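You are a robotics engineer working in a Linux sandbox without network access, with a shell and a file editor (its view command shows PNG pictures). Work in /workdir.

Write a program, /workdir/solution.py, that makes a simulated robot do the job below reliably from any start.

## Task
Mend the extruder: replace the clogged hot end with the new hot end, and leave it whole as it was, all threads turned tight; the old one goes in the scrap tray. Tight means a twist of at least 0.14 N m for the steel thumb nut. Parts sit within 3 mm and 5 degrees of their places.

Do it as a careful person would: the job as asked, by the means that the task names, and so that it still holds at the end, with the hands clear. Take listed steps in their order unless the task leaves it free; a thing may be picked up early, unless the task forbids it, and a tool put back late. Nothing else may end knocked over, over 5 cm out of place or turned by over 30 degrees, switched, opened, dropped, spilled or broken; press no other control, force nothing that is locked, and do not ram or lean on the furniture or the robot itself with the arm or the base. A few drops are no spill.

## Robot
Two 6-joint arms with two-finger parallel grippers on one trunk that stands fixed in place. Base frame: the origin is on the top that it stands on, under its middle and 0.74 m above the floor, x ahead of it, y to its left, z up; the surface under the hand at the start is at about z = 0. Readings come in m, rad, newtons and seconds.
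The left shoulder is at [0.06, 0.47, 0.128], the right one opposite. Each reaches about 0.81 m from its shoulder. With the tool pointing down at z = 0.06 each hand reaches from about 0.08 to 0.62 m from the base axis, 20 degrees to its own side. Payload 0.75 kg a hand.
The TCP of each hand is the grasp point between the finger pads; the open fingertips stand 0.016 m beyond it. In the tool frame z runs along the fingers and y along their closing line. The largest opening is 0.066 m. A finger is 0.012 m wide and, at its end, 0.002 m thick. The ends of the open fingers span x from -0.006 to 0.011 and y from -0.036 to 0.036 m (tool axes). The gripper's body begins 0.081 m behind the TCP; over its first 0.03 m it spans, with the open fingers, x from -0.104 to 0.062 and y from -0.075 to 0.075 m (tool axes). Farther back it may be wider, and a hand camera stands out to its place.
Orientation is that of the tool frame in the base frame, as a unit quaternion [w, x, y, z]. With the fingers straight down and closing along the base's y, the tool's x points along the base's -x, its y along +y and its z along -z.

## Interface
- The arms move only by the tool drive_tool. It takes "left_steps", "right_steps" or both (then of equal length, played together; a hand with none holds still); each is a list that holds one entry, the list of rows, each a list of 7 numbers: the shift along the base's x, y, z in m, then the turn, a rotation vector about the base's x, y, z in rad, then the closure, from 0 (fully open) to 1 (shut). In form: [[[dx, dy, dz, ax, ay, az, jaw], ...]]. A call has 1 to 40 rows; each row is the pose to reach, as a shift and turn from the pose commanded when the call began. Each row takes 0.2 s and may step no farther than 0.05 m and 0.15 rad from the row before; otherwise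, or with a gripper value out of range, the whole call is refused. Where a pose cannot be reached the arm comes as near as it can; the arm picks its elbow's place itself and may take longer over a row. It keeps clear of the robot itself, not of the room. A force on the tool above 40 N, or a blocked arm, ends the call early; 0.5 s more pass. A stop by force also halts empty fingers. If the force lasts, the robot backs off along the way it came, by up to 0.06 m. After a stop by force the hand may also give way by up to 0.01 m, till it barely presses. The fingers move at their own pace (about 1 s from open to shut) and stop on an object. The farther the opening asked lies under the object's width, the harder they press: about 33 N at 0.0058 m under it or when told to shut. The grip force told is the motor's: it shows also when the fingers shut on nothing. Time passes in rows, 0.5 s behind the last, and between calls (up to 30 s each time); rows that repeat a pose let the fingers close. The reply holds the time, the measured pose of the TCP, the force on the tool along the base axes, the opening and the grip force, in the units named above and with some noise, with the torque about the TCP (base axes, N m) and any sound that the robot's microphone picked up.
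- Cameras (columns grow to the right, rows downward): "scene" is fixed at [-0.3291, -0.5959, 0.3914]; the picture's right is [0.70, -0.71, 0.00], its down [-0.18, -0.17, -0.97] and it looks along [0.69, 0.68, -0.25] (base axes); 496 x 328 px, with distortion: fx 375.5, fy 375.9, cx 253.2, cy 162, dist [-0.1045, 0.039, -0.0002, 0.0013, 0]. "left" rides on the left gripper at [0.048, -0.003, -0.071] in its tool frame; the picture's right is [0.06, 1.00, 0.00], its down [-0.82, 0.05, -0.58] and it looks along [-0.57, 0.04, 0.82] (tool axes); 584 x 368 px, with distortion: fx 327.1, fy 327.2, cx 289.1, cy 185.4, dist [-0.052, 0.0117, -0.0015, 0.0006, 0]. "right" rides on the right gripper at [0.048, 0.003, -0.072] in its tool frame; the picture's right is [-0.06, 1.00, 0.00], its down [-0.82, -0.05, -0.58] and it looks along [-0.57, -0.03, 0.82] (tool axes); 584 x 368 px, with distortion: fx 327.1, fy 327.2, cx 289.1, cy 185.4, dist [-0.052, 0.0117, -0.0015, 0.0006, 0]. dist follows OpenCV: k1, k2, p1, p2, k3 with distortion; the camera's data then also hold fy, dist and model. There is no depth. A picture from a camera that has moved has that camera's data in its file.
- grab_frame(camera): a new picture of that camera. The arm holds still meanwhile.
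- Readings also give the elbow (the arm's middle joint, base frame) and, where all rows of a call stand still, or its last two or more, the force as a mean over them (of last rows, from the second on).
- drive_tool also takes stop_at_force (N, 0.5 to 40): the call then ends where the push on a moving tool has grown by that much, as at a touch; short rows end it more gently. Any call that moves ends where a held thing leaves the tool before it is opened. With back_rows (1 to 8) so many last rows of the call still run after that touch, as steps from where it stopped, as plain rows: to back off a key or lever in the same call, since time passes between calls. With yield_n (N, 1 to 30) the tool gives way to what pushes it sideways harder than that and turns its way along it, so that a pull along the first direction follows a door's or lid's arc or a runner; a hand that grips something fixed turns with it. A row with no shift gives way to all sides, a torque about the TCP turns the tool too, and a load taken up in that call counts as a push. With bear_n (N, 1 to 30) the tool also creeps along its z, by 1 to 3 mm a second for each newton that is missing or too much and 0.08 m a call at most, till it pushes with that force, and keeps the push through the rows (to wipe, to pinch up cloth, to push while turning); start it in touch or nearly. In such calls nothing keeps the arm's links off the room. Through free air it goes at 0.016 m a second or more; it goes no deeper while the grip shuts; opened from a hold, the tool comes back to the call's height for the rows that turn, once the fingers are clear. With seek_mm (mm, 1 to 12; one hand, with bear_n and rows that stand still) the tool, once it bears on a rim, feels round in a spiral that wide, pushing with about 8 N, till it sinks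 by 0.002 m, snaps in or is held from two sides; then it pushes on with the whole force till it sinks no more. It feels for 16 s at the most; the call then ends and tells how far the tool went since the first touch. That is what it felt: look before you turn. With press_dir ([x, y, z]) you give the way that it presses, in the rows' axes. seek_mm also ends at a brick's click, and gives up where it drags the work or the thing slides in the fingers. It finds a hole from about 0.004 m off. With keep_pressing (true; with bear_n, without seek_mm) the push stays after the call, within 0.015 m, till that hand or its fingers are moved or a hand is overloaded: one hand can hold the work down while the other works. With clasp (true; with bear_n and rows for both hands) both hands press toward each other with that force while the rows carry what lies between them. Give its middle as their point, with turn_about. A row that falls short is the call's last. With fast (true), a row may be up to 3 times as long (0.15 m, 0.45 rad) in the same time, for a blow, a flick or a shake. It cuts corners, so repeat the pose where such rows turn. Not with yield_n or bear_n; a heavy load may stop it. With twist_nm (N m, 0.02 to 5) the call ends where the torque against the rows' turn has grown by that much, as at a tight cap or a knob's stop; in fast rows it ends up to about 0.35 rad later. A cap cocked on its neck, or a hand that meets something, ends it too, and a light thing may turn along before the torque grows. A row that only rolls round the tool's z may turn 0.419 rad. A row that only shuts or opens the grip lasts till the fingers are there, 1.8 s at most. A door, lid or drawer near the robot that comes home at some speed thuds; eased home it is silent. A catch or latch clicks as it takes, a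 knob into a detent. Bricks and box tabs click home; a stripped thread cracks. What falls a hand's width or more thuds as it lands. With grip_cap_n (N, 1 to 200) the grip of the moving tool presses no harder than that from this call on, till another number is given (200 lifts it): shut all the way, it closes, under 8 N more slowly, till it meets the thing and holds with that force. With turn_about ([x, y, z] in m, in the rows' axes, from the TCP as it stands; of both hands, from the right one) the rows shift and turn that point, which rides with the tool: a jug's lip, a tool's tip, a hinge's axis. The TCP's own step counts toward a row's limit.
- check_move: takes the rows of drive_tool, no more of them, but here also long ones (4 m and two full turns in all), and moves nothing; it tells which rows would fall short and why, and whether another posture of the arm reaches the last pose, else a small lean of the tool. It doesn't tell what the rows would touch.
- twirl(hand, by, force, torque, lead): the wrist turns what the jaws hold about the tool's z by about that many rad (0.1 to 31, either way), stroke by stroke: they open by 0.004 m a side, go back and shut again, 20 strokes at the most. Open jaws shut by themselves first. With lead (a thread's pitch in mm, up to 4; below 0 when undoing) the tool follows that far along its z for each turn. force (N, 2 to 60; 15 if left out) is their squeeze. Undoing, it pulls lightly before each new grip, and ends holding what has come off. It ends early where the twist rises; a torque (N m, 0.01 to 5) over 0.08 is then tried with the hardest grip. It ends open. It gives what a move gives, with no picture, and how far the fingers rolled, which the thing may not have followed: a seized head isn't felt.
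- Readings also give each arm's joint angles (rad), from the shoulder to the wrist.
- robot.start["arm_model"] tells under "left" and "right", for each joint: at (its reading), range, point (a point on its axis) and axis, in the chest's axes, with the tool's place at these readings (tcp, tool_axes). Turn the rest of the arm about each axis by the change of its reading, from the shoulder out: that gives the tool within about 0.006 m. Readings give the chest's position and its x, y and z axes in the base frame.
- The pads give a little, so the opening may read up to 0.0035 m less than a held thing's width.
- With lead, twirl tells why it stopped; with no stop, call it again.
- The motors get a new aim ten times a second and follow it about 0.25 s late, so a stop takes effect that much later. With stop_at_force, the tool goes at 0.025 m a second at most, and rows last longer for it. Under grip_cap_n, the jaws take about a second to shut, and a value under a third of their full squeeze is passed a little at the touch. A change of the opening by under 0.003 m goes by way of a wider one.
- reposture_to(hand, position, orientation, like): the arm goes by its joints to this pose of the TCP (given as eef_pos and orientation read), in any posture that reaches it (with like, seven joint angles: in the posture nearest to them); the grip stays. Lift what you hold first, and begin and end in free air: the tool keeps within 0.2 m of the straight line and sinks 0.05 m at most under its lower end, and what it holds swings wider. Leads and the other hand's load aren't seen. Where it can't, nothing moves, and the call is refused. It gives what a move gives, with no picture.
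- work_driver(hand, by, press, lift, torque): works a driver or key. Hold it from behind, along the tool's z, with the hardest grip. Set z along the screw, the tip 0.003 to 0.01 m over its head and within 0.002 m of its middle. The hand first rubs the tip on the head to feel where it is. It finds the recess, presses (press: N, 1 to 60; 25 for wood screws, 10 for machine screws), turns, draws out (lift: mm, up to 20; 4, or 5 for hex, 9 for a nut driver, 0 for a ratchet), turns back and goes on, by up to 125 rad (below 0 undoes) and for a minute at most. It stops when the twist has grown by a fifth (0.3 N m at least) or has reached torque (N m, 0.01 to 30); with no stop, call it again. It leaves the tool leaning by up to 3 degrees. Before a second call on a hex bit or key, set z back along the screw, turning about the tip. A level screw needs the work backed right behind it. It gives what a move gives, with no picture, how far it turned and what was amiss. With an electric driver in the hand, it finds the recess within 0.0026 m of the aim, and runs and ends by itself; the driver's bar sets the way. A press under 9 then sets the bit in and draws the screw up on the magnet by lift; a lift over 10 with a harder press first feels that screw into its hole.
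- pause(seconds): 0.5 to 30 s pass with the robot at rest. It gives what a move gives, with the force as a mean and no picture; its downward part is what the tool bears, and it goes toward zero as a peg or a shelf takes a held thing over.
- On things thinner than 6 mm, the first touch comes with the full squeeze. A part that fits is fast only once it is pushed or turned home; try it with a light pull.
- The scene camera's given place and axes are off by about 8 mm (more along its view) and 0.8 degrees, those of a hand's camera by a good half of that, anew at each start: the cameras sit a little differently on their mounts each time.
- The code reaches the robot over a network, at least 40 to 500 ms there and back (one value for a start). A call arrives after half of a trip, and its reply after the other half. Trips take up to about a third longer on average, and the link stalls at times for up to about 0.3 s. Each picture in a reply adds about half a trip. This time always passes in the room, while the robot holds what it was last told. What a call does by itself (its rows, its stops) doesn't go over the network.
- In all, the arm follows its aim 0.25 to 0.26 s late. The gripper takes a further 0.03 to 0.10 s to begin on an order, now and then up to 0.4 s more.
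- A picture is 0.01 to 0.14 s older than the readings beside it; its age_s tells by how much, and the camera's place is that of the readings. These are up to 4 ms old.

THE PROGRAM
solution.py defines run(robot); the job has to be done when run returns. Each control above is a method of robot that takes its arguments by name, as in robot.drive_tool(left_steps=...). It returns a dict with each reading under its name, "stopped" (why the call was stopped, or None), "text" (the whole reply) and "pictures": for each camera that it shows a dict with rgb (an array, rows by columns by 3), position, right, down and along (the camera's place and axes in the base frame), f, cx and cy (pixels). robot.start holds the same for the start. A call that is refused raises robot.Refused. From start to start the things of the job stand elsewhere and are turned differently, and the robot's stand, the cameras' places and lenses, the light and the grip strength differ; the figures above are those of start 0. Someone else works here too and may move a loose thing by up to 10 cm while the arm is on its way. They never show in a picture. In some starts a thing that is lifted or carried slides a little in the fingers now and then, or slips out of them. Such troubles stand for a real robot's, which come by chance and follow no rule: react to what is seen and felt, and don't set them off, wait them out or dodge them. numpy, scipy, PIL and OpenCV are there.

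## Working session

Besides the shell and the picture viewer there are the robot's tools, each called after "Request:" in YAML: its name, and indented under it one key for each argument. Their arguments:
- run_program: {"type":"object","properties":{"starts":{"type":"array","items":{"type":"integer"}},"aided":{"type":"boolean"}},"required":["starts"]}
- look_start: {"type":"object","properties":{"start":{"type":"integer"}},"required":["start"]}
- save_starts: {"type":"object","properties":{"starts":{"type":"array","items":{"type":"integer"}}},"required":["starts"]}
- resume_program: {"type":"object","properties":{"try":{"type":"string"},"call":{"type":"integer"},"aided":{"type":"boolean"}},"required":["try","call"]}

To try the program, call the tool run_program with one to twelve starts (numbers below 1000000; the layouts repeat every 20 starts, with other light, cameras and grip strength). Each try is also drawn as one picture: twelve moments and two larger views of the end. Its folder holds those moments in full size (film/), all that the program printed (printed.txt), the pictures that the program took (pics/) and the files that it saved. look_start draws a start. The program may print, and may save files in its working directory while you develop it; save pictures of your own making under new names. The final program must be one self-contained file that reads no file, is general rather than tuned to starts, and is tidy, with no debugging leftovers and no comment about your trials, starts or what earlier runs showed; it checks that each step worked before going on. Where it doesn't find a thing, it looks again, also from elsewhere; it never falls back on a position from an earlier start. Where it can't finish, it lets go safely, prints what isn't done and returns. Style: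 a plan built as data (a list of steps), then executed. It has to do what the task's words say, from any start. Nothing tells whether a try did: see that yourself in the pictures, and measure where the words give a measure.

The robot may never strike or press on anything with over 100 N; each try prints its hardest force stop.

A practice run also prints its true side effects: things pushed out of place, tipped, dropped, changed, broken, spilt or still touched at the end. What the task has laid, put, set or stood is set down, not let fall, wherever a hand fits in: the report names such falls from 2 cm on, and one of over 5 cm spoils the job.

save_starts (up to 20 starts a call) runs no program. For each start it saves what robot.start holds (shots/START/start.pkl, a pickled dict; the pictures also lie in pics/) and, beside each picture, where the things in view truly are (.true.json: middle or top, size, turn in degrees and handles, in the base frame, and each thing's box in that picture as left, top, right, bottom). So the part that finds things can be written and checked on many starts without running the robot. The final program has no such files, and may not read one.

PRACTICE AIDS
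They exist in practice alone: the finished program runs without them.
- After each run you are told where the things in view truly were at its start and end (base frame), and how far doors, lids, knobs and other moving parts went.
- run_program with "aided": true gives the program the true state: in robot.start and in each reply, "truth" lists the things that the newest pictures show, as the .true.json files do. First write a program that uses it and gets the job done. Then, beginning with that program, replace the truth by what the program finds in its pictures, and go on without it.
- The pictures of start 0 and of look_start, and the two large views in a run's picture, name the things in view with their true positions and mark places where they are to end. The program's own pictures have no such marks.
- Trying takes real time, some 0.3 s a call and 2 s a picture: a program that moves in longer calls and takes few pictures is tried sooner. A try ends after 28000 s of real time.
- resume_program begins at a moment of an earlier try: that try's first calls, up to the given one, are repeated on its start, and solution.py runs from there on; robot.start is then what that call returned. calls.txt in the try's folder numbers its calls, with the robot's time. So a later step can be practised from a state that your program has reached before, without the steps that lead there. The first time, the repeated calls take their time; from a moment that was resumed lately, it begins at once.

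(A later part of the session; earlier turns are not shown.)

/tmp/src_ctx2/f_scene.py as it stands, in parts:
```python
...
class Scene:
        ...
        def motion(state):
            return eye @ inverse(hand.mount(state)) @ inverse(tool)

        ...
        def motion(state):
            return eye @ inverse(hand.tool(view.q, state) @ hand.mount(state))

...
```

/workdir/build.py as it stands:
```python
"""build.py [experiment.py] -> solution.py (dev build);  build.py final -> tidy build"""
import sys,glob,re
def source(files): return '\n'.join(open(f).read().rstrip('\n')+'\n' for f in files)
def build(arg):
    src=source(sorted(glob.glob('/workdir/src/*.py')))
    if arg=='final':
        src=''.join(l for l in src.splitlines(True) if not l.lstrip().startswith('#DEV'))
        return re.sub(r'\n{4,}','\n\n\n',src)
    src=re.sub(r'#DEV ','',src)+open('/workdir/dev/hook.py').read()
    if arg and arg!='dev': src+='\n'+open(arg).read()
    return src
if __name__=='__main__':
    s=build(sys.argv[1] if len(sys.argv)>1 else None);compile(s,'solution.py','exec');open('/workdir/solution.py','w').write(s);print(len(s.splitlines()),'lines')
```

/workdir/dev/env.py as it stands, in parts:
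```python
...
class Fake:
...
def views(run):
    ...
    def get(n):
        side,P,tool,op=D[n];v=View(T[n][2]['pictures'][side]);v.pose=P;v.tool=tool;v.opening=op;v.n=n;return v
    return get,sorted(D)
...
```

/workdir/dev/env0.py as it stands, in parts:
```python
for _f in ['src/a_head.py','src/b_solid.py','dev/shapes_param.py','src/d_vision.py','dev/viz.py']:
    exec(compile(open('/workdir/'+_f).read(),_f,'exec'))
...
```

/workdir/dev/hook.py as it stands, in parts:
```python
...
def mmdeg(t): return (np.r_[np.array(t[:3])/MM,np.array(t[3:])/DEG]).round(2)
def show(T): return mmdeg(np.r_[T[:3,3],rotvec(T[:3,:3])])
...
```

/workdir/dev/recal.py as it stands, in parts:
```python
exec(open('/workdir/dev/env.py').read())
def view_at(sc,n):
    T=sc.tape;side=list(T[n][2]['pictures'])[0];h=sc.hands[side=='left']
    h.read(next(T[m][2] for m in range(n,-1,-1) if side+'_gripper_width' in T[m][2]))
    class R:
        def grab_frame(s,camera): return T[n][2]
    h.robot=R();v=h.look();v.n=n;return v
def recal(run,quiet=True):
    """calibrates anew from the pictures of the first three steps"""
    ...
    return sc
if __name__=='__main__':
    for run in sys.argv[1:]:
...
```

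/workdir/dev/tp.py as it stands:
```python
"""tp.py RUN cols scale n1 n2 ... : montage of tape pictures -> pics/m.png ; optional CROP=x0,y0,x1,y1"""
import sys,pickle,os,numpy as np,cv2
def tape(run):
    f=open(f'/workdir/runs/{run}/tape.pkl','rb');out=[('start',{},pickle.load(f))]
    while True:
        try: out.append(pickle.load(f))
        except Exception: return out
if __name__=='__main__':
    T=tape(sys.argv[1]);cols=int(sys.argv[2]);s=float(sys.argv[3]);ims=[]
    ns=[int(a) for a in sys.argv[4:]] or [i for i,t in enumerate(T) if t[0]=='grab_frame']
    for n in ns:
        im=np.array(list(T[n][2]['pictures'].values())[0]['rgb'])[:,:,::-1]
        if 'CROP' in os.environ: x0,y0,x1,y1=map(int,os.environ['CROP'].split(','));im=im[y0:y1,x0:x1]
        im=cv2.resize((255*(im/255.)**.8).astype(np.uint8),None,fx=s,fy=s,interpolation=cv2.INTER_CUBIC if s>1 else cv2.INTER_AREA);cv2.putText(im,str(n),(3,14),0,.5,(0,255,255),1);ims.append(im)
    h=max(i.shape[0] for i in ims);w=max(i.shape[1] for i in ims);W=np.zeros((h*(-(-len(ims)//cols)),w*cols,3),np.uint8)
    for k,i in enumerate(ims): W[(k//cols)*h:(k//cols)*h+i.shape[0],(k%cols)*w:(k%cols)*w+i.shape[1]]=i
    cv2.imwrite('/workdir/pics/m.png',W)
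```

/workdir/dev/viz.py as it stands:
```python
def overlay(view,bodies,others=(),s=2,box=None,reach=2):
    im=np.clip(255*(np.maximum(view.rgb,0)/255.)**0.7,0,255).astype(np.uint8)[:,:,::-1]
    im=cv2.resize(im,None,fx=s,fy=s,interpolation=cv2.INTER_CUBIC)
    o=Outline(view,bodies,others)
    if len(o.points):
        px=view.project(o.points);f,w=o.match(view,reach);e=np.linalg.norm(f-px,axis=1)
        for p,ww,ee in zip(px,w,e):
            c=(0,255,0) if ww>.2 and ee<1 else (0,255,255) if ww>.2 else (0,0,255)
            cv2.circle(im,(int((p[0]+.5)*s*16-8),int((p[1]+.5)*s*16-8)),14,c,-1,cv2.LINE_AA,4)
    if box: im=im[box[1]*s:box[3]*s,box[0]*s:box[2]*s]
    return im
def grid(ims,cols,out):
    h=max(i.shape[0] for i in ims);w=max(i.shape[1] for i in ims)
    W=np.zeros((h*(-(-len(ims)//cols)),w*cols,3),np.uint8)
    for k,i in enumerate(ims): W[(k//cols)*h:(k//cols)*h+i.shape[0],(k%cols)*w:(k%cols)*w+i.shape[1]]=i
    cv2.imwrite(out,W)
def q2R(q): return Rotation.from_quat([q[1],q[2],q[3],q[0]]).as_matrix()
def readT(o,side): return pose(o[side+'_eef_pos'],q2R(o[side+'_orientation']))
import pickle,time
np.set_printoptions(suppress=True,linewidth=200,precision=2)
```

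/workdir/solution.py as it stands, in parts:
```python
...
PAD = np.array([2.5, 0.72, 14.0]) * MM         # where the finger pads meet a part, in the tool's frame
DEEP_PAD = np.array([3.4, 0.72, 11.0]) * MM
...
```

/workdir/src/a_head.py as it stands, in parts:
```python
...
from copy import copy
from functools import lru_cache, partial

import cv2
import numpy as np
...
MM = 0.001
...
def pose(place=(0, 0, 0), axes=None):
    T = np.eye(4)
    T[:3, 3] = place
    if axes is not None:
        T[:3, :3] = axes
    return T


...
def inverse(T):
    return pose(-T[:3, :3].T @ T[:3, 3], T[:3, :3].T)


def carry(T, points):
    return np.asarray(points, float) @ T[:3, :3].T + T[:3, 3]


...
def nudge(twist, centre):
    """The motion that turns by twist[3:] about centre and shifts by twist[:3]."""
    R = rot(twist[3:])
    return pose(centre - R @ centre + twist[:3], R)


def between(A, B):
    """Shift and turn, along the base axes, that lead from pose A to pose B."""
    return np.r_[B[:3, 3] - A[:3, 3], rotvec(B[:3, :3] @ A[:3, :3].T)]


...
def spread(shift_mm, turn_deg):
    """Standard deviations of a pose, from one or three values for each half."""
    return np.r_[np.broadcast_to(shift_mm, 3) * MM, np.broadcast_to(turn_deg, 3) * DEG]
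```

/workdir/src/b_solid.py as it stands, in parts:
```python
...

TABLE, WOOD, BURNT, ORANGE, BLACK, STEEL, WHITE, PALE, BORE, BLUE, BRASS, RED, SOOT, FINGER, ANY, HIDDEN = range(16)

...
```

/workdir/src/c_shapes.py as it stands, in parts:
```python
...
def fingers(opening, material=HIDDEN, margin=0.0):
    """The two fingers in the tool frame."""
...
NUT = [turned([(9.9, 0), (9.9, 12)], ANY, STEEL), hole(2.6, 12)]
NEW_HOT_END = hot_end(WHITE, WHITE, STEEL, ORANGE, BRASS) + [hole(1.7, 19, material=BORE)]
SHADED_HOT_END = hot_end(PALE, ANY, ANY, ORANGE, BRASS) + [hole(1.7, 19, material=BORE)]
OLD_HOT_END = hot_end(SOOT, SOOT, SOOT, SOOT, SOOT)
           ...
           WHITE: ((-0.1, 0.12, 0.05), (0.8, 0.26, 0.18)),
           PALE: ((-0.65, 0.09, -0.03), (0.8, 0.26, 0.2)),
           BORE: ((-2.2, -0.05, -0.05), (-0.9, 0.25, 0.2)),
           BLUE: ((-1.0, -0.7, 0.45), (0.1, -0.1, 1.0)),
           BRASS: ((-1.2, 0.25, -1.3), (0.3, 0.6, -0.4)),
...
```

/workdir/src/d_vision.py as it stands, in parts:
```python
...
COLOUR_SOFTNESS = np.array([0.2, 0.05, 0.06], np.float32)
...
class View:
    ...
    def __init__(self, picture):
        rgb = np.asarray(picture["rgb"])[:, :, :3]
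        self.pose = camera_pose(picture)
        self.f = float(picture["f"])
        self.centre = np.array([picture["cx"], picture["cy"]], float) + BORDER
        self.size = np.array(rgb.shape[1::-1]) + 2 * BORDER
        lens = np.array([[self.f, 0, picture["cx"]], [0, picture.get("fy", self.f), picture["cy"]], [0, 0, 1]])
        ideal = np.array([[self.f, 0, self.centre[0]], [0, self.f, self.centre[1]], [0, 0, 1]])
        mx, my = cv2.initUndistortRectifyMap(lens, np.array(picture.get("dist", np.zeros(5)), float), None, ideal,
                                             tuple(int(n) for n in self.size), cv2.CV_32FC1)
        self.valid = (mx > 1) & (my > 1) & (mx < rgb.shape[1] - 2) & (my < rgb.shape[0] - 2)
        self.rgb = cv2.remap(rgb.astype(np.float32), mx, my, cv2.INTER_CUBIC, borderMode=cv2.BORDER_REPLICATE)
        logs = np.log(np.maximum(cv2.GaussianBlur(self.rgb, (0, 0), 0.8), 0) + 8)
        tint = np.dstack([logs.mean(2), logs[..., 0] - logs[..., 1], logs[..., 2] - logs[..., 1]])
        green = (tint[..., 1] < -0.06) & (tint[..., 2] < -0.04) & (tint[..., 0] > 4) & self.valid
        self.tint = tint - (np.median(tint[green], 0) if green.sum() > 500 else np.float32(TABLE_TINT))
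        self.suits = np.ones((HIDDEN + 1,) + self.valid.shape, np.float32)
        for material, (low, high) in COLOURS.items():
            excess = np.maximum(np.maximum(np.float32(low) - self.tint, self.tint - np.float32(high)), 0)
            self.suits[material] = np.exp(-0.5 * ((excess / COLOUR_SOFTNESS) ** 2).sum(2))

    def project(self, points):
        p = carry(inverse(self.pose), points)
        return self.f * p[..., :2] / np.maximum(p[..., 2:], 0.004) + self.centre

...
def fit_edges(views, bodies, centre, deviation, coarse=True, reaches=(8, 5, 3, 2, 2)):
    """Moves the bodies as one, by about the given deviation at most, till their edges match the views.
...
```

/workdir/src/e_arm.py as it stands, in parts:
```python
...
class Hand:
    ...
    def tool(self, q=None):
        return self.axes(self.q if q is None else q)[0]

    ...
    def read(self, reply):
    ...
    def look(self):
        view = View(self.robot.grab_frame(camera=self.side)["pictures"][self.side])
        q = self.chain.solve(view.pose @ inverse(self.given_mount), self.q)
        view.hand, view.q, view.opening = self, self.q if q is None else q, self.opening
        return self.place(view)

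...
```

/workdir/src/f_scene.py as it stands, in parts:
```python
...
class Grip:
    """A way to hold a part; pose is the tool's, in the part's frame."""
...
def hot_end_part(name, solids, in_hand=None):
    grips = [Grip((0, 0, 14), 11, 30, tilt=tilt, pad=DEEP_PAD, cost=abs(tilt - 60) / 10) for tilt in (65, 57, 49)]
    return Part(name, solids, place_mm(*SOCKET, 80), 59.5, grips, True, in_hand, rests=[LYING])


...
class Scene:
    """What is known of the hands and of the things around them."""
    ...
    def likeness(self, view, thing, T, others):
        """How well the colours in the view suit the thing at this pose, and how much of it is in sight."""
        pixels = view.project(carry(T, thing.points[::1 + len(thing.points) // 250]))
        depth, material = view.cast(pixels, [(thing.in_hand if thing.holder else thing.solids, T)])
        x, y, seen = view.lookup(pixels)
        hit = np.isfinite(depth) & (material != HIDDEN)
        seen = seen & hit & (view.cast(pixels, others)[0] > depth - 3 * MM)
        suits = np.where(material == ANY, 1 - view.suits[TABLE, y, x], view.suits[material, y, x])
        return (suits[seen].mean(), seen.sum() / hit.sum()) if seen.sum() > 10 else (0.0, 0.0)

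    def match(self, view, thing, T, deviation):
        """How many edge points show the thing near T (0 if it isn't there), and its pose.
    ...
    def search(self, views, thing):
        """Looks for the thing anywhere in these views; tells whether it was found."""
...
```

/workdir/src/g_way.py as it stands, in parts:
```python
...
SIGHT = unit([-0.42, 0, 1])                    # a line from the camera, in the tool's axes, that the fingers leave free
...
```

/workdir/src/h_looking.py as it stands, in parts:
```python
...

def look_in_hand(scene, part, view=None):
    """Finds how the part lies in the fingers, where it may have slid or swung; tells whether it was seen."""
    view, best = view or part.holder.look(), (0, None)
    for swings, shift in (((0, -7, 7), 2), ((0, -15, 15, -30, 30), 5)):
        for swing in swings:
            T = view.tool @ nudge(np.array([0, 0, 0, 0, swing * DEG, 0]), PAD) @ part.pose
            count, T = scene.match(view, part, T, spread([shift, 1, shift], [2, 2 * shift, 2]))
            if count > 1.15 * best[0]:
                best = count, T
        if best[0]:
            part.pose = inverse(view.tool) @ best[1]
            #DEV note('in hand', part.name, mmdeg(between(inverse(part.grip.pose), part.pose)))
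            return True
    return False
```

View /workdir/pics/m.png

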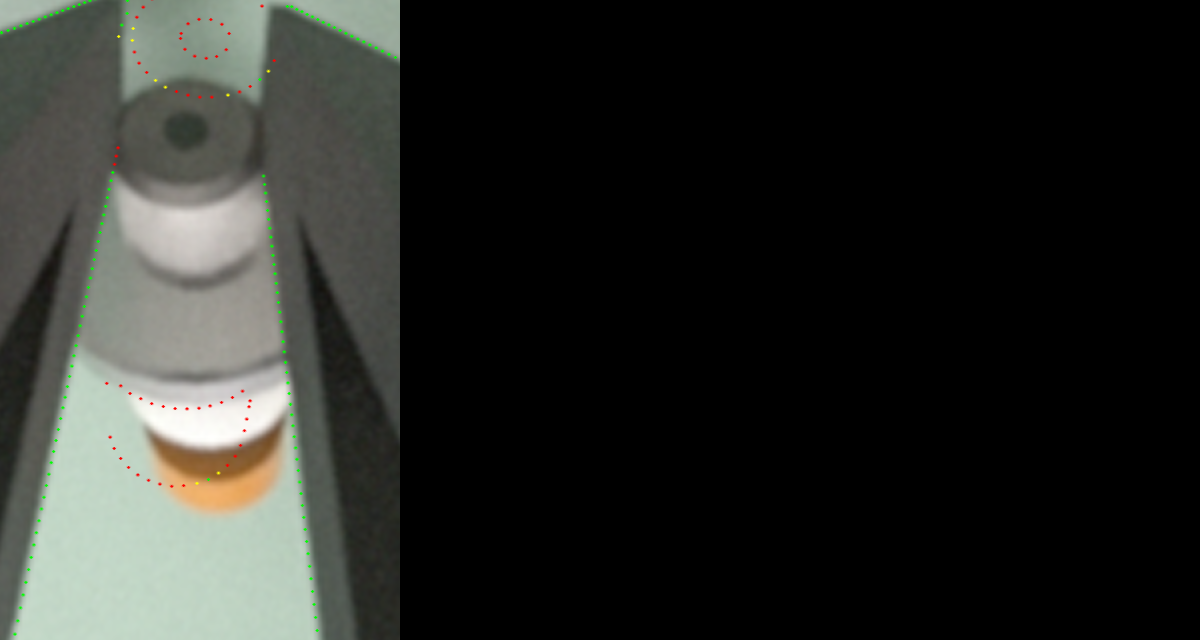

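```bash
cd /workdir && cat > dev/t.py <<'E'
exec(open('/workdir/dev/recal.py').read().split("if __name__")[0])
note=lambda *a:None
def where(sc,p,pic,call,T0=None):
    v=view_at(sc,pic);h=v.hand
    if T0 is None:
        p.found=False;sc.search([v],p)
        for i in range(2): c,p.pose=sc.match(v,p,p.pose,spread([4,4,2],[2.5,2.5,4]))
    else: p.pose=T0
    out=[]
    for m in (call-1,call):
        h.read(sc.tape[m][2]);L=inverse(p.pose)@h.tool();pad=carry(L,DEEP_PAD);tip=carry(L,np.array([[-1.5,0,15.4],[8.4,0,15.4]])*MM)
        out.append('pad in part %s tips z %s axis in tool %s'%((inverse(h.tool())@p.pose@np.r_[0,0,.014,1])[:3]/MM,tip[:,2]/MM,(inverse(h.tool())@p.pose)[:3,2]))
    print(pic,call,h.side,'w',h.opening,show(p.pose)[:3],'\n   ',out[0],'\n   ',out[1])
sc=recal('018_start12');sc.untouched=False
for q in sc.parts.values(): q.found=False
o,p=sc.parts['clogged hot end'],sc.parts['new hot end']
where(sc,o,282,296,o.seat);where(sc,o,307,321,o.seat);where(sc,p,354,364);where(sc,p,388,399)
pics=[m for m in range(400,440) if sc.tape[m][0]=='grab_frame'];where(sc,p,max(m for m in pics if m<418),418);where(sc,p,max(m for m in pics if m<436),436)
for run,a,b in (('018_start10',356,378),('018_start4',483,502)):
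    sc=recal(run);sc.untouched=False
    for q in sc.parts.values(): q.found=False
    c=[m for m in range(a,b) if sc.tape[m][0]=='drive_tool' and min(sc.tape[m][2]['left_gripper_width'],sc.tape[m][2]['right_gripper_width'])<.015][0]
    where(sc,sc.parts['new hot end'],max(m for m in range(a-5,c) if sc.tape[m][0]=='grab_frame'),c)
E
OMP_NUM_THREADS=1 python dev/t.py | cut -c1-170; python dev/tp.py 018_start12 3 0.9 $(grep " pic" runs/018_start12/log.txt | awk '{print substr($1,2)}' | awk '$1>321 && $1<340 || $1>386' | head -6)
```

```text
282 296 left w 0.0263 [-10.   0.  80.] 
    pad in part [4.52 1.28 7.77] tips z [ 4.62 12.59] axis in tool [ 0.81  0.01 -0.59] 
    pad in part [3.69 3.11 6.48] tips z [ 4.5  12.49] axis in tool [ 0.81  0.01 -0.59]
307 321 left w 0.0104 [-10.   0.  80.] 
    pad in part [3.63 0.03 9.36] tips z [ 6.32 14.4 ] axis in tool [ 0.82 -0.01 -0.58] 
    pad in part [2.85 2.53 8.9 ] tips z [ 6.69 14.76] axis in tool [ 0.82  0.   -0.58]
354 364 left w 0.0104 [-107.47  -40.73   13.19] 
    pad in part [ 4.21  0.05 10.57] tips z [ 6.77 15.7 ] axis in tool [ 0.9   0.   -0.43] 
    pad in part [ 4.23  0.55 10.6 ] tips z [ 6.76 15.7 ] axis in tool [ 0.9  -0.   -0.43]
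388 399 left w 0.0266 [108.72  80.88  14.25] 
    pad in part [ 3.27 -0.   10.73] tips z [ 7.46 15.77] axis in tool [ 0.84 -0.   -0.54] 
    pad in part [ 3.27  0.43 10.82] tips z [ 7.51 15.82] axis in tool [ 0.84 -0.   -0.54]
405 418 left w 0.0263 [108.5   80.5   13.55] 
    pad in part [ 3.45  0.3  11.1 ] tips z [ 7.51 15.83] axis in tool [ 0.84 -0.   -0.54] 
    pad in part [ 3.81  0.45 11.14] tips z [ 7.23 15.55] axis in tool [ 0.84 -0.01 -0.54]
424 436 left w 0.0266 [108.93  80.19  13.91] 
    pad in part [3.06 0.05 9.82] tips z [ 7.13 15.43] axis in tool [ 0.84  0.   -0.55] 
    pad in part [ 2.96 -0.15  9.77] tips z [ 7.2  15.51] axis in tool [ 0.84  0.   -0.54]
359 373 right w 0.0109 [ -70.03 -211.48   12.27] 
    pad in part [ 4.02  1.26 11.69] tips z [ 7.35 15.66] axis in tool [ 0.84  0.   -0.54] 
    pad in part [ 4.41  2.17 11.68] tips z [ 7.01 15.3 ] axis in tool [ 0.84  0.   -0.55]
485 497 left w 0.0106 [-129.48   53.51   12.98] 
    pad in part [ 2.8   0.85 11.46] tips z [ 8.25 16.53] axis in tool [ 0.84  0.   -0.55] 
    pad in part [ 3.62  0.06 11.39] tips z [ 7.52 15.77] axis in tool [ 0.83  0.   -0.55]
```

View /workdir/pics/m.png

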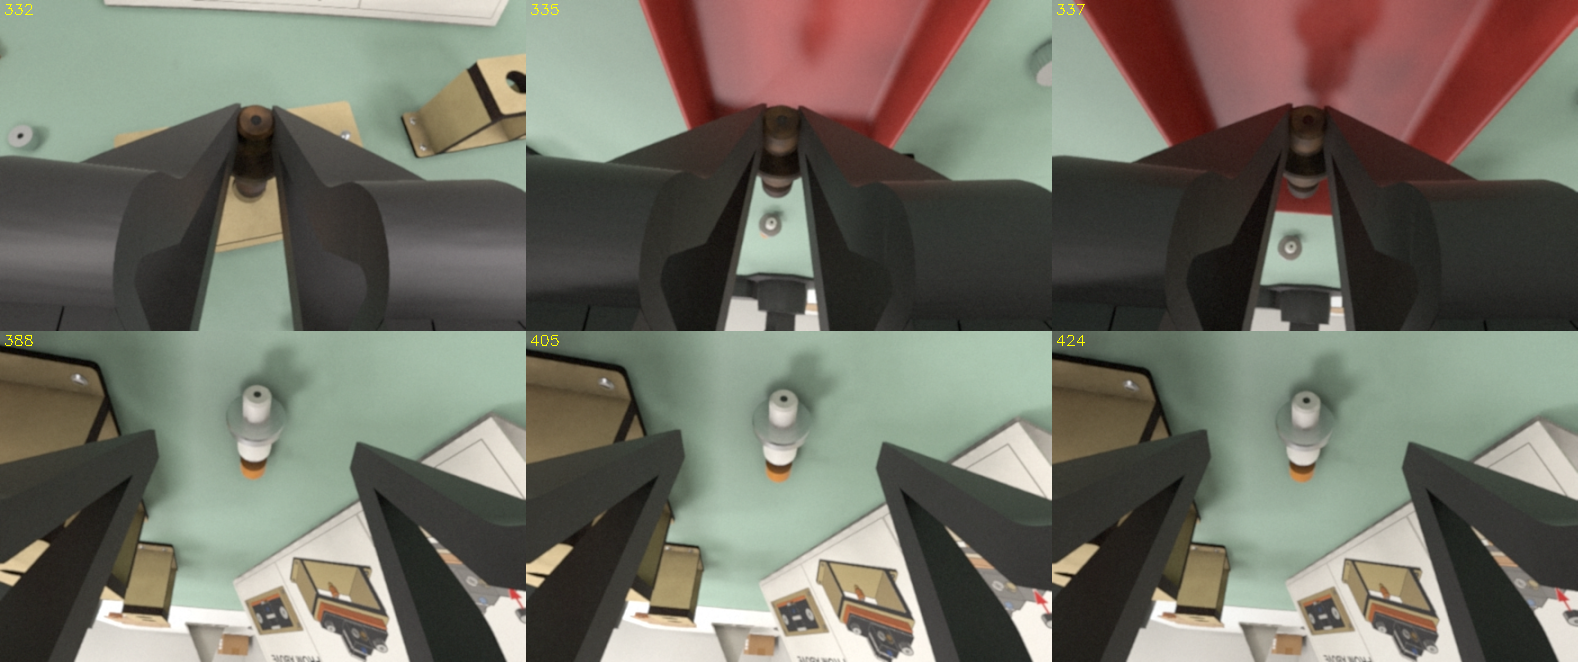

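```bash
cd /workdir && cat > dev/e1.py <<'E'
import sys;sys.path.insert(0,'dev');from ed import *
sub('f_scene','Grip((0, 0, 14), 11, 30, tilt=tilt','Grip((0, 0, 14.5), 11, 21, tilt=tilt')
sub('c_shapes','           BORE: ((-2.2, -0.05, -0.05), (-0.9, 0.25, 0.2)),\n','')
sub('c_shapes','PALE: ((-0.65, 0.09, -0.03), (0.8, 0.26, 0.2))','PALE: ((-1.4, 0.07, -0.03), (0.8, 0.26, 0.2))')
sub('d_vision','''            self.suits[material] = np.exp(-0.5 * ((excess / COLOUR_SOFTNESS) ** 2).sum(2))
''','''            self.suits[material] = np.exp(-0.5 * ((excess / COLOUR_SOFTNESS) ** 2).sum(2))
        pit = cv2.morphologyEx(tint[..., 0], cv2.MORPH_BLACKHAT, cv2.getStructuringElement(cv2.MORPH_ELLIPSE, (21, 21)))
        self.suits[BORE] = np.clip(pit / 0.15 - 0.5, 0, 1)
''')
E
python dev/e1.py; cat > dev/inhand.py <<'E'
exec(open('/workdir/dev/env.py').read())
CASES=[('017_start10',n,1) for n in (381,384,422,425,461,504)]+[('015_start0',379,0)]+[('018_start12',n,0) for n in (369,371,375)]+[('018_start4',n,1) for n in (502,505,510)]+[('018_start10',n,1) for n in (378,381,383)]
cache={}
def load(run,n):
    if run not in cache: cache[run]=(views(run)[0],tape(run))
    get,T=cache[run];v=get(n);sc=Scene(Fake(T[0][2]));v.hand=sc.hands[list(T[n][2]['pictures'])[0]=='left']
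    f=fit_edges([(v,[])],[(fingers(v.opening,FINGER),v.tool)],v.tool[:3,3],spread(1.5,.1));v.tool=f.motion@v.tool
    return sc,v
if __name__=='__main__':
    ims=[];keep=note
    for run,n,tilt in CASES:
        sc,v=load(run,n);c=v.project(carry(v.tool,PAD)).astype(int);p=sc.parts['new hot end']
        p.holder,p.grip,p.found=v.hand,p.grips[tilt],True;p.pose=inverse(p.grip.pose);L=[];note=lambda *a:L.append(a);ok=look_in_hand(sc,p,v)
        print(run,n,ok,[(a[7],a[8][6:]) for a in L if a[0]=='match'],L[-1][2] if ok else '')
        im=overlay(v,[(p.in_hand,v.tool@p.pose)],[(fingers(v.opening,margin=1.5),v.tool)],s=3,box=(c[0]-33,c[1]-25,c[0]+33,c[1]+125));cv2.putText(im,run[-2:]+':%d'%n,(2,12),0,.4,(0,255,255));ims.append(im)
    grid(ims,8,'pics/m.png')
E
OMP_NUM_THREADS=1 python dev/inhand.py
```

```text
017_start10 381 True [(41, '0.82'), (19, '0.79'), (35, '0.83')] [-2.04 -0.21 -1.72  0.23 -0.33  0.3 ]
017_start10 384 True [(41, '0.76'), (27, '0.76'), (37, '0.80')] [-2.21 -0.14 -1.54  0.05 -0.33  0.15]
017_start10 422 True [(53, '0.86'), (53, '0.86'), (51, '0.87')] [-0.33 -0.09  0.    0.1  -0.21  0.21]
017_start10 425 True [(43, '0.88'), (43, '0.87'), (42, '0.84')] [-0.3  -0.12 -0.09  0.13 -0.07  0.24]
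017_start10 461 True [(46, '0.88'), (46, '0.87'), (36, '0.86')] [-1.   -0.03 -0.76 -0.01 -0.1  -0.1 ]
017_start10 504 True [(46, '0.87'), (46, '0.86'), (42, '0.81')] [ 0.53 -0.13  0.51  0.18 -0.22  0.28]
015_start0 379 True [(64, '0.83'), (62, '0.84'), (61, '0.83')] [-2.15 -0.21 -0.8   0.14 -0.46  0.45]
018_start12 369 True [(4, '0.60'), (1, '0.52'), (2, '0.60'), (26, '0.61'), (29, '0.56'), (20, '0.70'), (8, '0.36'), (20, '0.75')] [ 1.59 -0.29  4.75 -0.13 30.95 -0.08]
018_start12 371 False [(7, '0.65'), (8, '0.62'), (6, '0.68'), (14, '0.77'), (20, '0.74'), (11, '0.74'), (7, '0.70'), (13, '0.75')] 
018_start12 375 False [(4, '0.65'), (1, '0.57'), (1, '0.67'), (12, '0.72'), (28, '0.59'), (21, '0.78'), (6, '0.39'), (17, '0.79')] 
018_start4 502 True [(35, '0.83'), (42, '0.83'), (33, '0.84')] [-0.26  0.01  1.14  0.07  0.28  0.07]
018_start4 505 True [(50, '0.83'), (52, '0.84'), (48, '0.83')] [ 0.18  0.08  0.44 -0.05  0.48 -0.1 ]
018_start4 510 True [(52, '0.90'), (53, '0.89'), (52, '0.90')] [ 0.17  0.13  0.44 -0.11  0.42 -0.23]
018_start10 378 True [(42, '0.79'), (40, '0.81'), (42, '0.80')] [ 0.21 -0.06  0.83  0.03  2.11  0.08]
018_start10 381 True [(56, '0.80'), (54, '0.79'), (42, '0.78')] [-0.02 -0.08 -0.18  0.07 -0.15  0.14]
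018_start10 383 True [(53, '0.90'), (54, '0.89'), (44, '0.86')] [-0.09 -0.08 -0.08  0.08 -0.17  0.17]
```

View /workdir/pics/m.png

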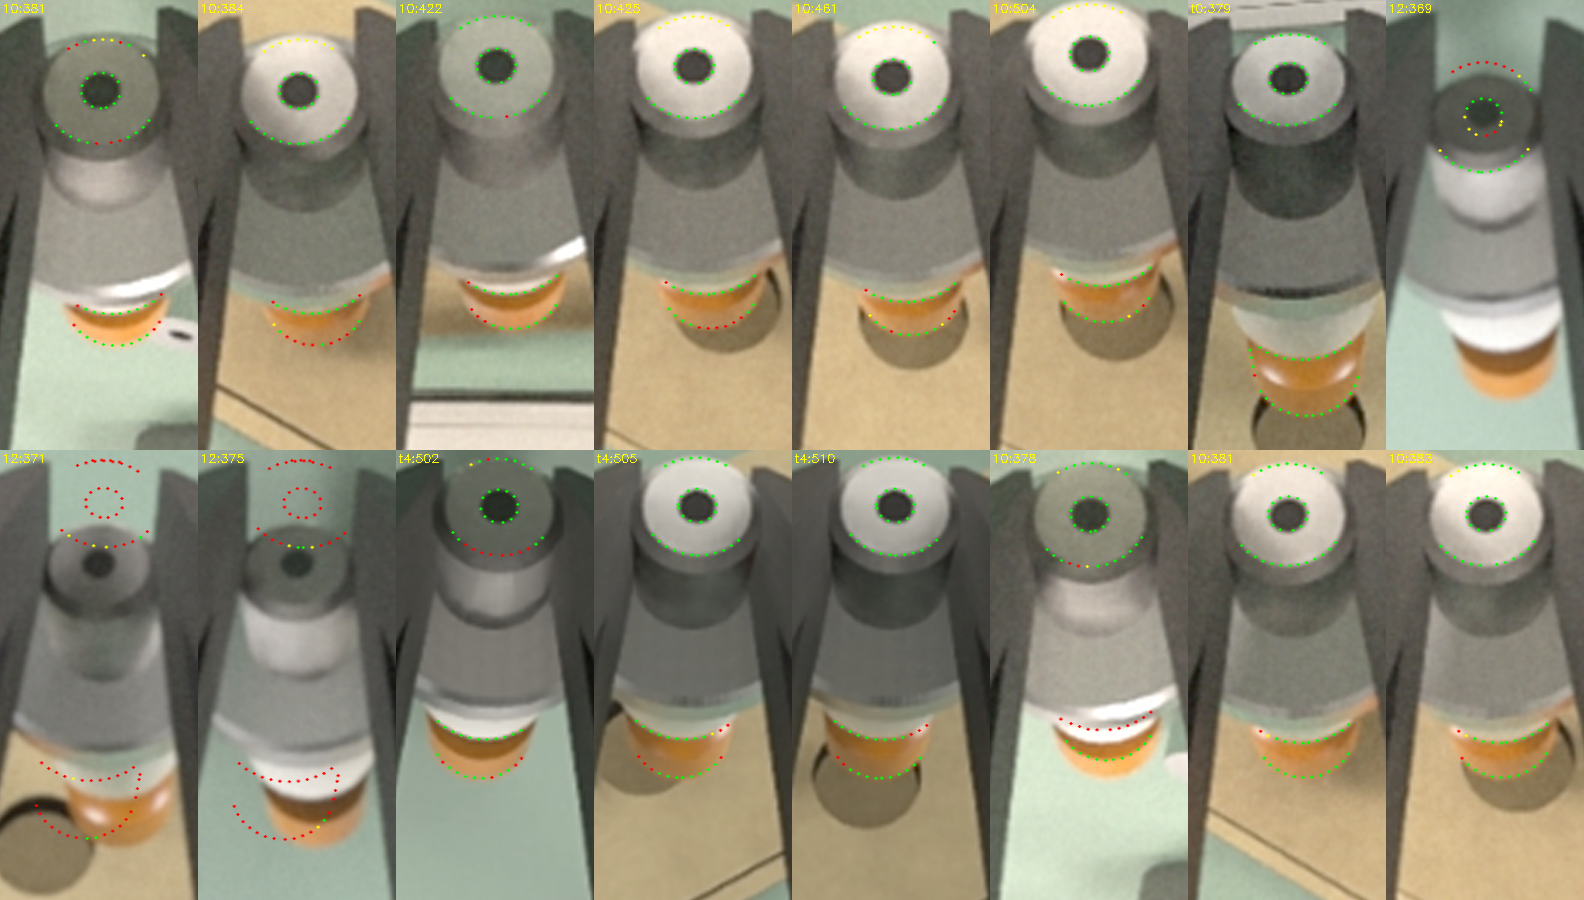

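```bash
cd /workdir && cat > dev/e1.py <<'E'
import sys;sys.path.insert(0,'dev');from ed import *
between('h_looking','def look_in_hand(',None,'''def look_in_hand(scene, part, view=None):
    """Finds how the part lies in the fingers, where it may have slid or swung; tells whether it was seen."""
    view, best = view or part.holder.look(), (0, None)
    for slides, swings, doubt in (((0,), (0, -7, 7), spread([2, 1, 2], [2, 4, 2])),
                                  ((0, -5, 5), (0, -12, 12, -26, 26), spread([3, 1.5, 3], [4, 7, 4]))):
        for slide, swing in product(slides, swings):
            T = view.tool @ nudge(spread(slide * np.cross([0, 1, 0], SIGHT), [0, swing, 0]), PAD) @ part.pose
            count, T = scene.match(view, part, T, doubt)
            if count > 1.15 * best[0]:
                best = count, T
        if best[0]:
            part.pose = inverse(view.tool) @ best[1]
            #DEV note('in hand', part.name, mmdeg(between(inverse(part.grip.pose), part.pose)))
            return True
    return False
''')
sub('a_head','from functools import lru_cache, partial\n','from functools import lru_cache, partial\nfrom itertools import product\n')
E
python dev/e1.py; sed -i 's/^CASES=.*/CASES=[("018_start12",n,0) for n in (369,371,375)]/' dev/inhand.py; time OMP_NUM_THREADS=1 python dev/inhand.py
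```

```text
018_start12 369 True [(4, '0.60'), (1, '0.52'), (2, '0.60'), (13, '0.64'), (30, '0.56'), (20, '0.68'), (7, '0.38'), (17, '0.82'), (21, '0.62'), (29, '0.56'), (22, '0.69'), (8, '0.39'), (13, '0.84'), (1, '0.48'), (3, '0.43'), (5, '0.71'), (0, '0.39'), (19, '0.77')] [-5.67  0.03 -4.52 -0.34 -7.06 -0.78]
018_start12 371 False [(7, '0.65'), (8, '0.62'), (6, '0.68'), (23, '0.78'), (3, '0.68'), (14, '0.72'), (3, '0.66'), (8, '0.81'), (23, '0.80'), (28, '0.70'), (11, '0.80'), (11, '0.68'), (16, '0.87'), (1, '0.52'), (2, '0.49'), (0, '0.58'), (11, '0.44'), (5, '0.71')] 
018_start12 375 True [(4, '0.65'), (1, '0.57'), (1, '0.67'), (14, '0.73'), (30, '0.60'), (7, '0.78'), (0, '0.42'), (17, '0.89'), (17, '0.70'), (27, '0.59'), (23, '0.77'), (11, '0.42'), (18, '0.90'), (1, '0.54'), (2, '0.49'), (1, '0.61'), (2, '0.43'), (3, '0.75')] [-5.84 -0.03 -4.59 -0.25 -7.47 -0.47]
real	0m10.568s
user	0m10.055s
sys	0m0.507s
```

View /workdir/pics/m.png

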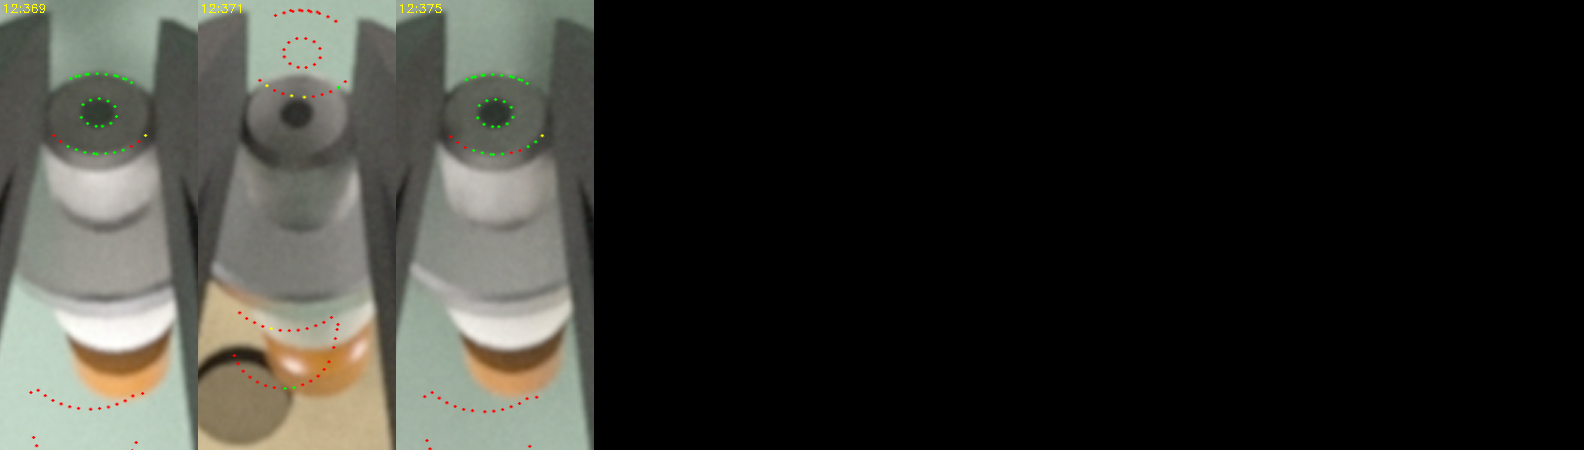

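```bash
cd /workdir && cat > dev/e1.py <<'E'
import sys;sys.path.insert(0,'dev');from ed import *
between('h_looking','def look_in_hand(',None,'''def look_in_hand(scene, part, view=None):
    """Finds how the part lies in the fingers, where it may have slid or swung; tells whether it was seen."""
    view, best = view or part.holder.look(), (0, None)
    slid, swung = spread([4, 1.5, 4], [2, 4, 2]), spread([1, 0.5, 1], [5, 8, 5])
    for swings, doubts in (((0, -7, 7), [spread([2, 1, 2], [2, 4, 2])]), ((0, -12, 12, -26, 26), [slid, swung])):
        for swing in swings:
            T = view.tool @ nudge(spread(0, [0, swing, 0]), PAD) @ part.pose
            for doubt in doubts:
                count, T = scene.match(view, part, T, doubt)
            if count > 1.15 * best[0]:
                best = count, T
        if best[0]:
            part.pose = inverse(view.tool) @ best[1]
            #DEV note('in hand', part.name, mmdeg(between(inverse(part.grip.pose), part.pose)))
            return True
    return False
''')
sub('a_head','from itertools import product\n','')
sub('f_scene','''        return (suits[seen].mean(), seen.sum() / hit.sum()) if seen.sum() > 10 else (0.0, 0.0)
''','''        if seen.sum() <= 10 or thing.holder and (seen & (material == ORANGE)).sum() > 8 and suits[seen & (material == ORANGE)].mean() < 0.25:
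            return 0.0, 0.0
        return suits[seen].mean(), seen.sum() / hit.sum()
''')
E
python dev/e1.py; sed -i 's/^CASES=.*/CASES=[("018_start12",n,0) for n in (369,371,375)]+[("017_start10",n,1) for n in (381,384)]+[("018_start10",n,1) for n in (378,381)]/' dev/inhand.py; sed -i "s/(a\[7\],a\[8\]\[6:\])/(a[7],a[6][6:],a[8][6:])/" dev/inhand.py; time OMP_NUM_THREADS=1 python dev/inhand.py
```

```text
018_start12 369 False [(4, '0.06', '0.00'), (1, '0.02', '0.00'), (2, '0.04', '0.00'), (20, '0.34', '0.00'), (22, '0.39', '0.00'), (18, '0.28', '0.00'), (30, '0.44', '0.00'), (19, '0.37', '0.00'), (19, '0.35', '0.00'), (8, '0.11', '0.00'), (7, '0.10', '0.00'), (20, '0.54', '0.81'), (19, '0.51', '0.82')] 
018_start12 371 True [(7, '0.10', '0.65'), (8, '0.12', '0.00'), (6, '0.11', '0.00'), (15, '0.25', '0.00'), (25, '0.47', '0.80'), (5, '0.08', '0.00'), (5, '0.08', '0.00'), (7, '0.12', '0.00'), (14, '0.25', '0.77'), (13, '0.15', '0.00'), (15, '0.16', '0.00'), (15, '0.42', '0.86'), (16, '0.44', '0.85')] [-4.5   1.16 -0.47 -1.22  3.99 -4.42]
018_start12 375 False [(4, '0.06', '0.00'), (1, '0.02', '0.00'), (1, '0.02', '0.00'), (12, '0.21', '0.00'), (16, '0.28', '0.00'), (21, '0.33', '0.00'), (25, '0.40', '0.00'), (17, '0.32', '0.00'), (17, '0.31', '0.82'), (9, '0.12', '0.00'), (12, '0.16', '0.00'), (17, '0.45', '0.90'), (17, '0.45', '0.89')] 
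017_start10 381 True [(41, '0.71', '0.82'), (19, '0.32', '0.79'), (35, '0.60', '0.83')] [-2.04 -0.21 -1.72  0.23 -0.33  0.3 ]
017_start10 384 True [(41, '0.68', '0.76'), (27, '0.47', '0.76'), (37, '0.97', '0.80')] [-2.21 -0.14 -1.54  0.05 -0.33  0.15]
018_start10 378 True [(42, '0.72', '0.00'), (40, '0.68', '0.81'), (42, '0.71', '0.80')] [-0.35 -0.06  0.4   0.02 -0.26  0.06]
018_start10 381 True [(56, '0.95', '0.80'), (54, '0.93', '0.79'), (42, '0.74', '0.78')] [-0.02 -0.08 -0.18  0.07 -0.15  0.14]
real	0m14.662s
user	0m13.518s
sys	0m0.776s
```

View /workdir/pics/m.png

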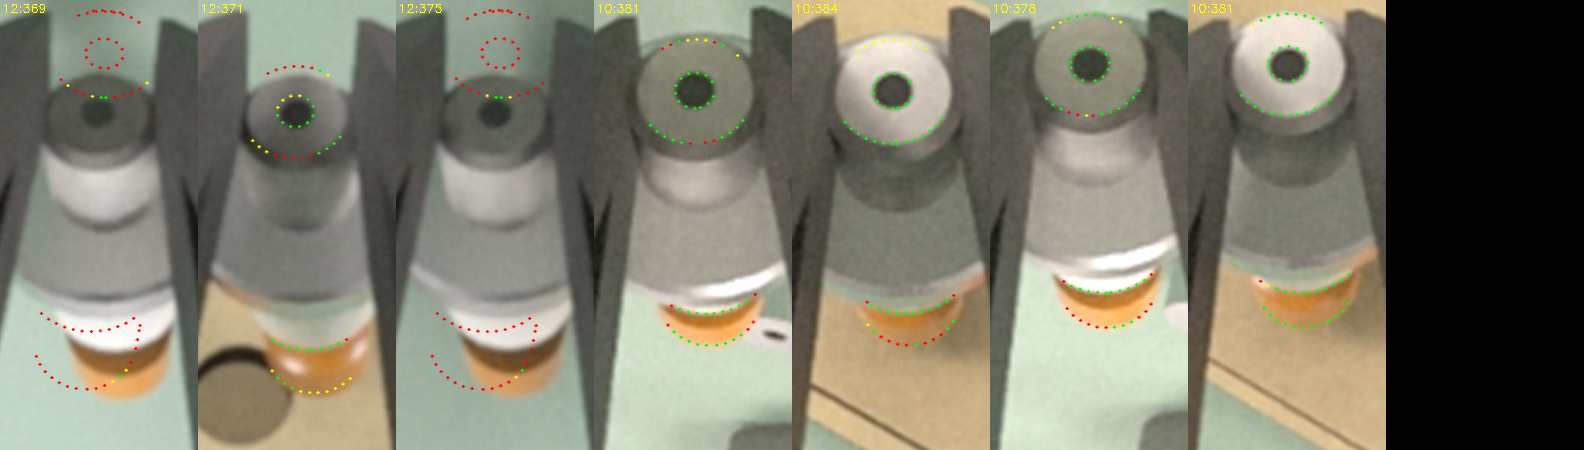

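```bash
cd /workdir && cat > dev/t.py <<'E'
exec(open('/workdir/dev/inhand.py').read().split("if __name__")[0])
for run,n,tilt in CASES+[('018_start4',502,1),('018_start4',505,1),('015_start0',379,0)]:
    sc,v=load(run,n);c=v.project(carry(v.tool,PAD)).astype(int);x=c[0]+(7 if '12' in run[-2:] else 2)
    print(run,n)
    rows=[y for y in range(c[1]+60,c[1]+122,3) if v.tint[y,x,1]>.3]
    print('   ',' '.join('(%.1f %.2f %.2f)'%tuple(v.tint[y,x]) for y in rows[:9]))
E
OMP_NUM_THREADS=1 python dev/t.py
```

```text
018_start12 369
    (-0.6 0.46 -0.23) (-0.9 0.63 -0.64) (-0.7 0.64 -0.71) (-0.1 0.57 -0.52) (-0.1 0.55 -0.52)
018_start12 371
    (-0.1 0.32 -0.12) (-0.5 0.66 -0.79) (-0.5 0.69 -0.95) (-0.5 0.66 -0.81) (-0.5 0.60 -0.63) (-0.4 0.56 -0.53) (-0.1 0.36 -0.23) (-0.0 0.31 -0.19) (-0.1 0.30 -0.19)
018_start12 375
    (-0.9 0.51 -0.29) (-1.0 0.63 -0.57) (-0.5 0.61 -0.49) (-0.1 0.58 -0.42) (-0.0 0.51 -0.32)
017_start10 381
    (-0.6 0.65 -0.71) (-0.3 0.62 -0.63) (0.0 0.51 -0.42)
017_start10 384
    (-0.6 0.68 -0.85) (-0.4 0.62 -0.56) (-0.4 0.53 -0.36) (-0.3 0.39 -0.24) (-0.2 0.32 -0.16) (-0.2 0.31 -0.17) (-0.1 0.33 -0.17) (-0.1 0.31 -0.17) (-0.1 0.32 -0.17)
018_start10 378
    (-0.7 0.67 -0.90) (-0.1 0.54 -0.49) (0.0 0.46 -0.41)
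018_start10 381
    (-0.2 0.43 -0.28) (-0.6 0.70 -0.90) (-0.4 0.64 -0.61) (-0.3 0.55 -0.40) (-0.3 0.43 -0.25) (-0.2 0.32 -0.17) (-0.1 0.33 -0.15) (-0.1 0.31 -0.18) (-0.1 0.32 -0.18)
018_start4 502
    (-0.6 0.58 -0.51) (-0.7 0.68 -0.91) (-0.1 0.55 -0.45) (-0.0 0.48 -0.34)
018_start4 505
    (-0.4 0.64 -0.56) (-0.5 0.68 -0.71) (-0.3 0.60 -0.55) (-0.3 0.54 -0.47) (-0.1 0.37 -0.24) (-0.1 0.31 -0.19) (-0.0 0.31 -0.18) (-0.0 0.31 -0.18) (-0.0 0.30 -0.19)
015_start0 379
    (0.0 0.31 -0.12) (-0.5 0.68 -0.88) (-0.4 0.70 -0.83) (-0.3 0.65 -0.70) (-0.4 0.63 -0.69) (-0.4 0.61 -0.58) (-0.4 0.57 -0.53) (-0.5 0.39 -0.28) (-0.4 0.33 -0.20)
```

```bash
cd /workdir && cat > dev/e1.py <<'E'
import sys;sys.path.insert(0,'dev');from ed import *
sub('b_solid','TABLE, WOOD, BURNT, ORANGE, BLACK, STEEL, WHITE, PALE, BORE, BLUE, BRASS, RED, SOOT, FINGER, ANY, HIDDEN = range(16)',
 '(TABLE, WOOD, BURNT, ORANGE, BLACK, STEEL, WHITE, PALE, BORE, HEATER, BLUE, BRASS, RED, SOOT, FINGER,\n ANY, HIDDEN) = range(17)')
sub('c_shapes','STEEL, ORANGE, BRASS)','STEEL, HEATER, BRASS)')
sub('c_shapes','ANY, ORANGE, BRASS)','ANY, HEATER, BRASS)')
sub('c_shapes','           BLUE: (','           HEATER: ((-1.1, 0.51, -1.2), (0.2, 0.9, -0.38)),\n           BLUE: (')
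sub('f_scene','''        if seen.sum() <= 10 or thing.holder and (seen & (material == ORANGE)).sum() > 8 and suits[seen & (material == ORANGE)].mean() < 0.25:
''','''        heater = suits[seen & (material == HEATER)]
        if seen.sum() <= 10 or thing.holder and len(heater) > 8 and heater.mean() < 0.3:
''')
E
python dev/e1.py; time OMP_NUM_THREADS=1 python dev/inhand.py
```

```text
018_start12 369 True [(4, '0.06', '0.00'), (3, '0.05', '0.00'), (2, '0.04', '0.00'), (20, '0.34', '0.00'), (25, '0.48', '0.80'), (19, '0.30', '0.00'), (32, '0.45', '0.00'), (21, '0.39', '0.00'), (18, '0.32', '0.71'), (8, '0.11', '0.00'), (8, '0.11', '0.00'), (20, '0.54', '0.81'), (19, '0.51', '0.82')] [-5.27  1.36 -0.32 -2.32  3.58 -4.72]
018_start12 371 True [(8, '0.12', '0.68'), (7, '0.10', '0.00'), (3, '0.05', '0.00'), (16, '0.27', '0.78'), (26, '0.51', '0.83'), (5, '0.08', '0.00'), (12, '0.20', '0.67'), (11, '0.19', '0.00'), (16, '0.29', '0.80'), (12, '0.14', '0.00'), (9, '0.10', '0.00'), (15, '0.42', '0.86'), (16, '0.44', '0.85')] [-4.58  1.18 -0.35 -1.18  3.8  -4.46]
018_start12 375 False [(5, '0.08', '0.00'), (6, '0.10', '0.00'), (2, '0.03', '0.00'), (19, '0.30', '0.00'), (11, '0.19', '0.00'), (21, '0.33', '0.00'), (30, '0.42', '0.00'), (24, '0.42', '0.00'), (11, '0.19', '0.77'), (9, '0.12', '0.00'), (11, '0.15', '0.00'), (17, '0.45', '0.90'), (17, '0.45', '0.89')] 
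017_start10 381 True [(45, '0.78', '0.84'), (22, '0.38', '0.82'), (46, '0.78', '0.86')] [-2.04 -0.22 -1.72  0.26 -0.33  0.32]
017_start10 384 True [(49, '0.84', '0.79'), (21, '0.36', '0.75'), (51, '0.82', '0.80')] [-2.28 -0.17 -1.47  0.1  -0.42  0.22]
018_start10 378 True [(51, '0.86', '0.84'), (50, '0.85', '0.85'), (51, '0.86', '0.85')] [-0.18 -0.05  0.14 -0.   -0.12  0.09]
018_start10 381 True [(56, '0.95', '0.83'), (55, '0.95', '0.83'), (58, '0.97', '0.84')] [-0.07 -0.08 -0.14  0.05 -0.26  0.13]
real	0m16.505s
user	0m15.119s
sys	0m0.896s
```

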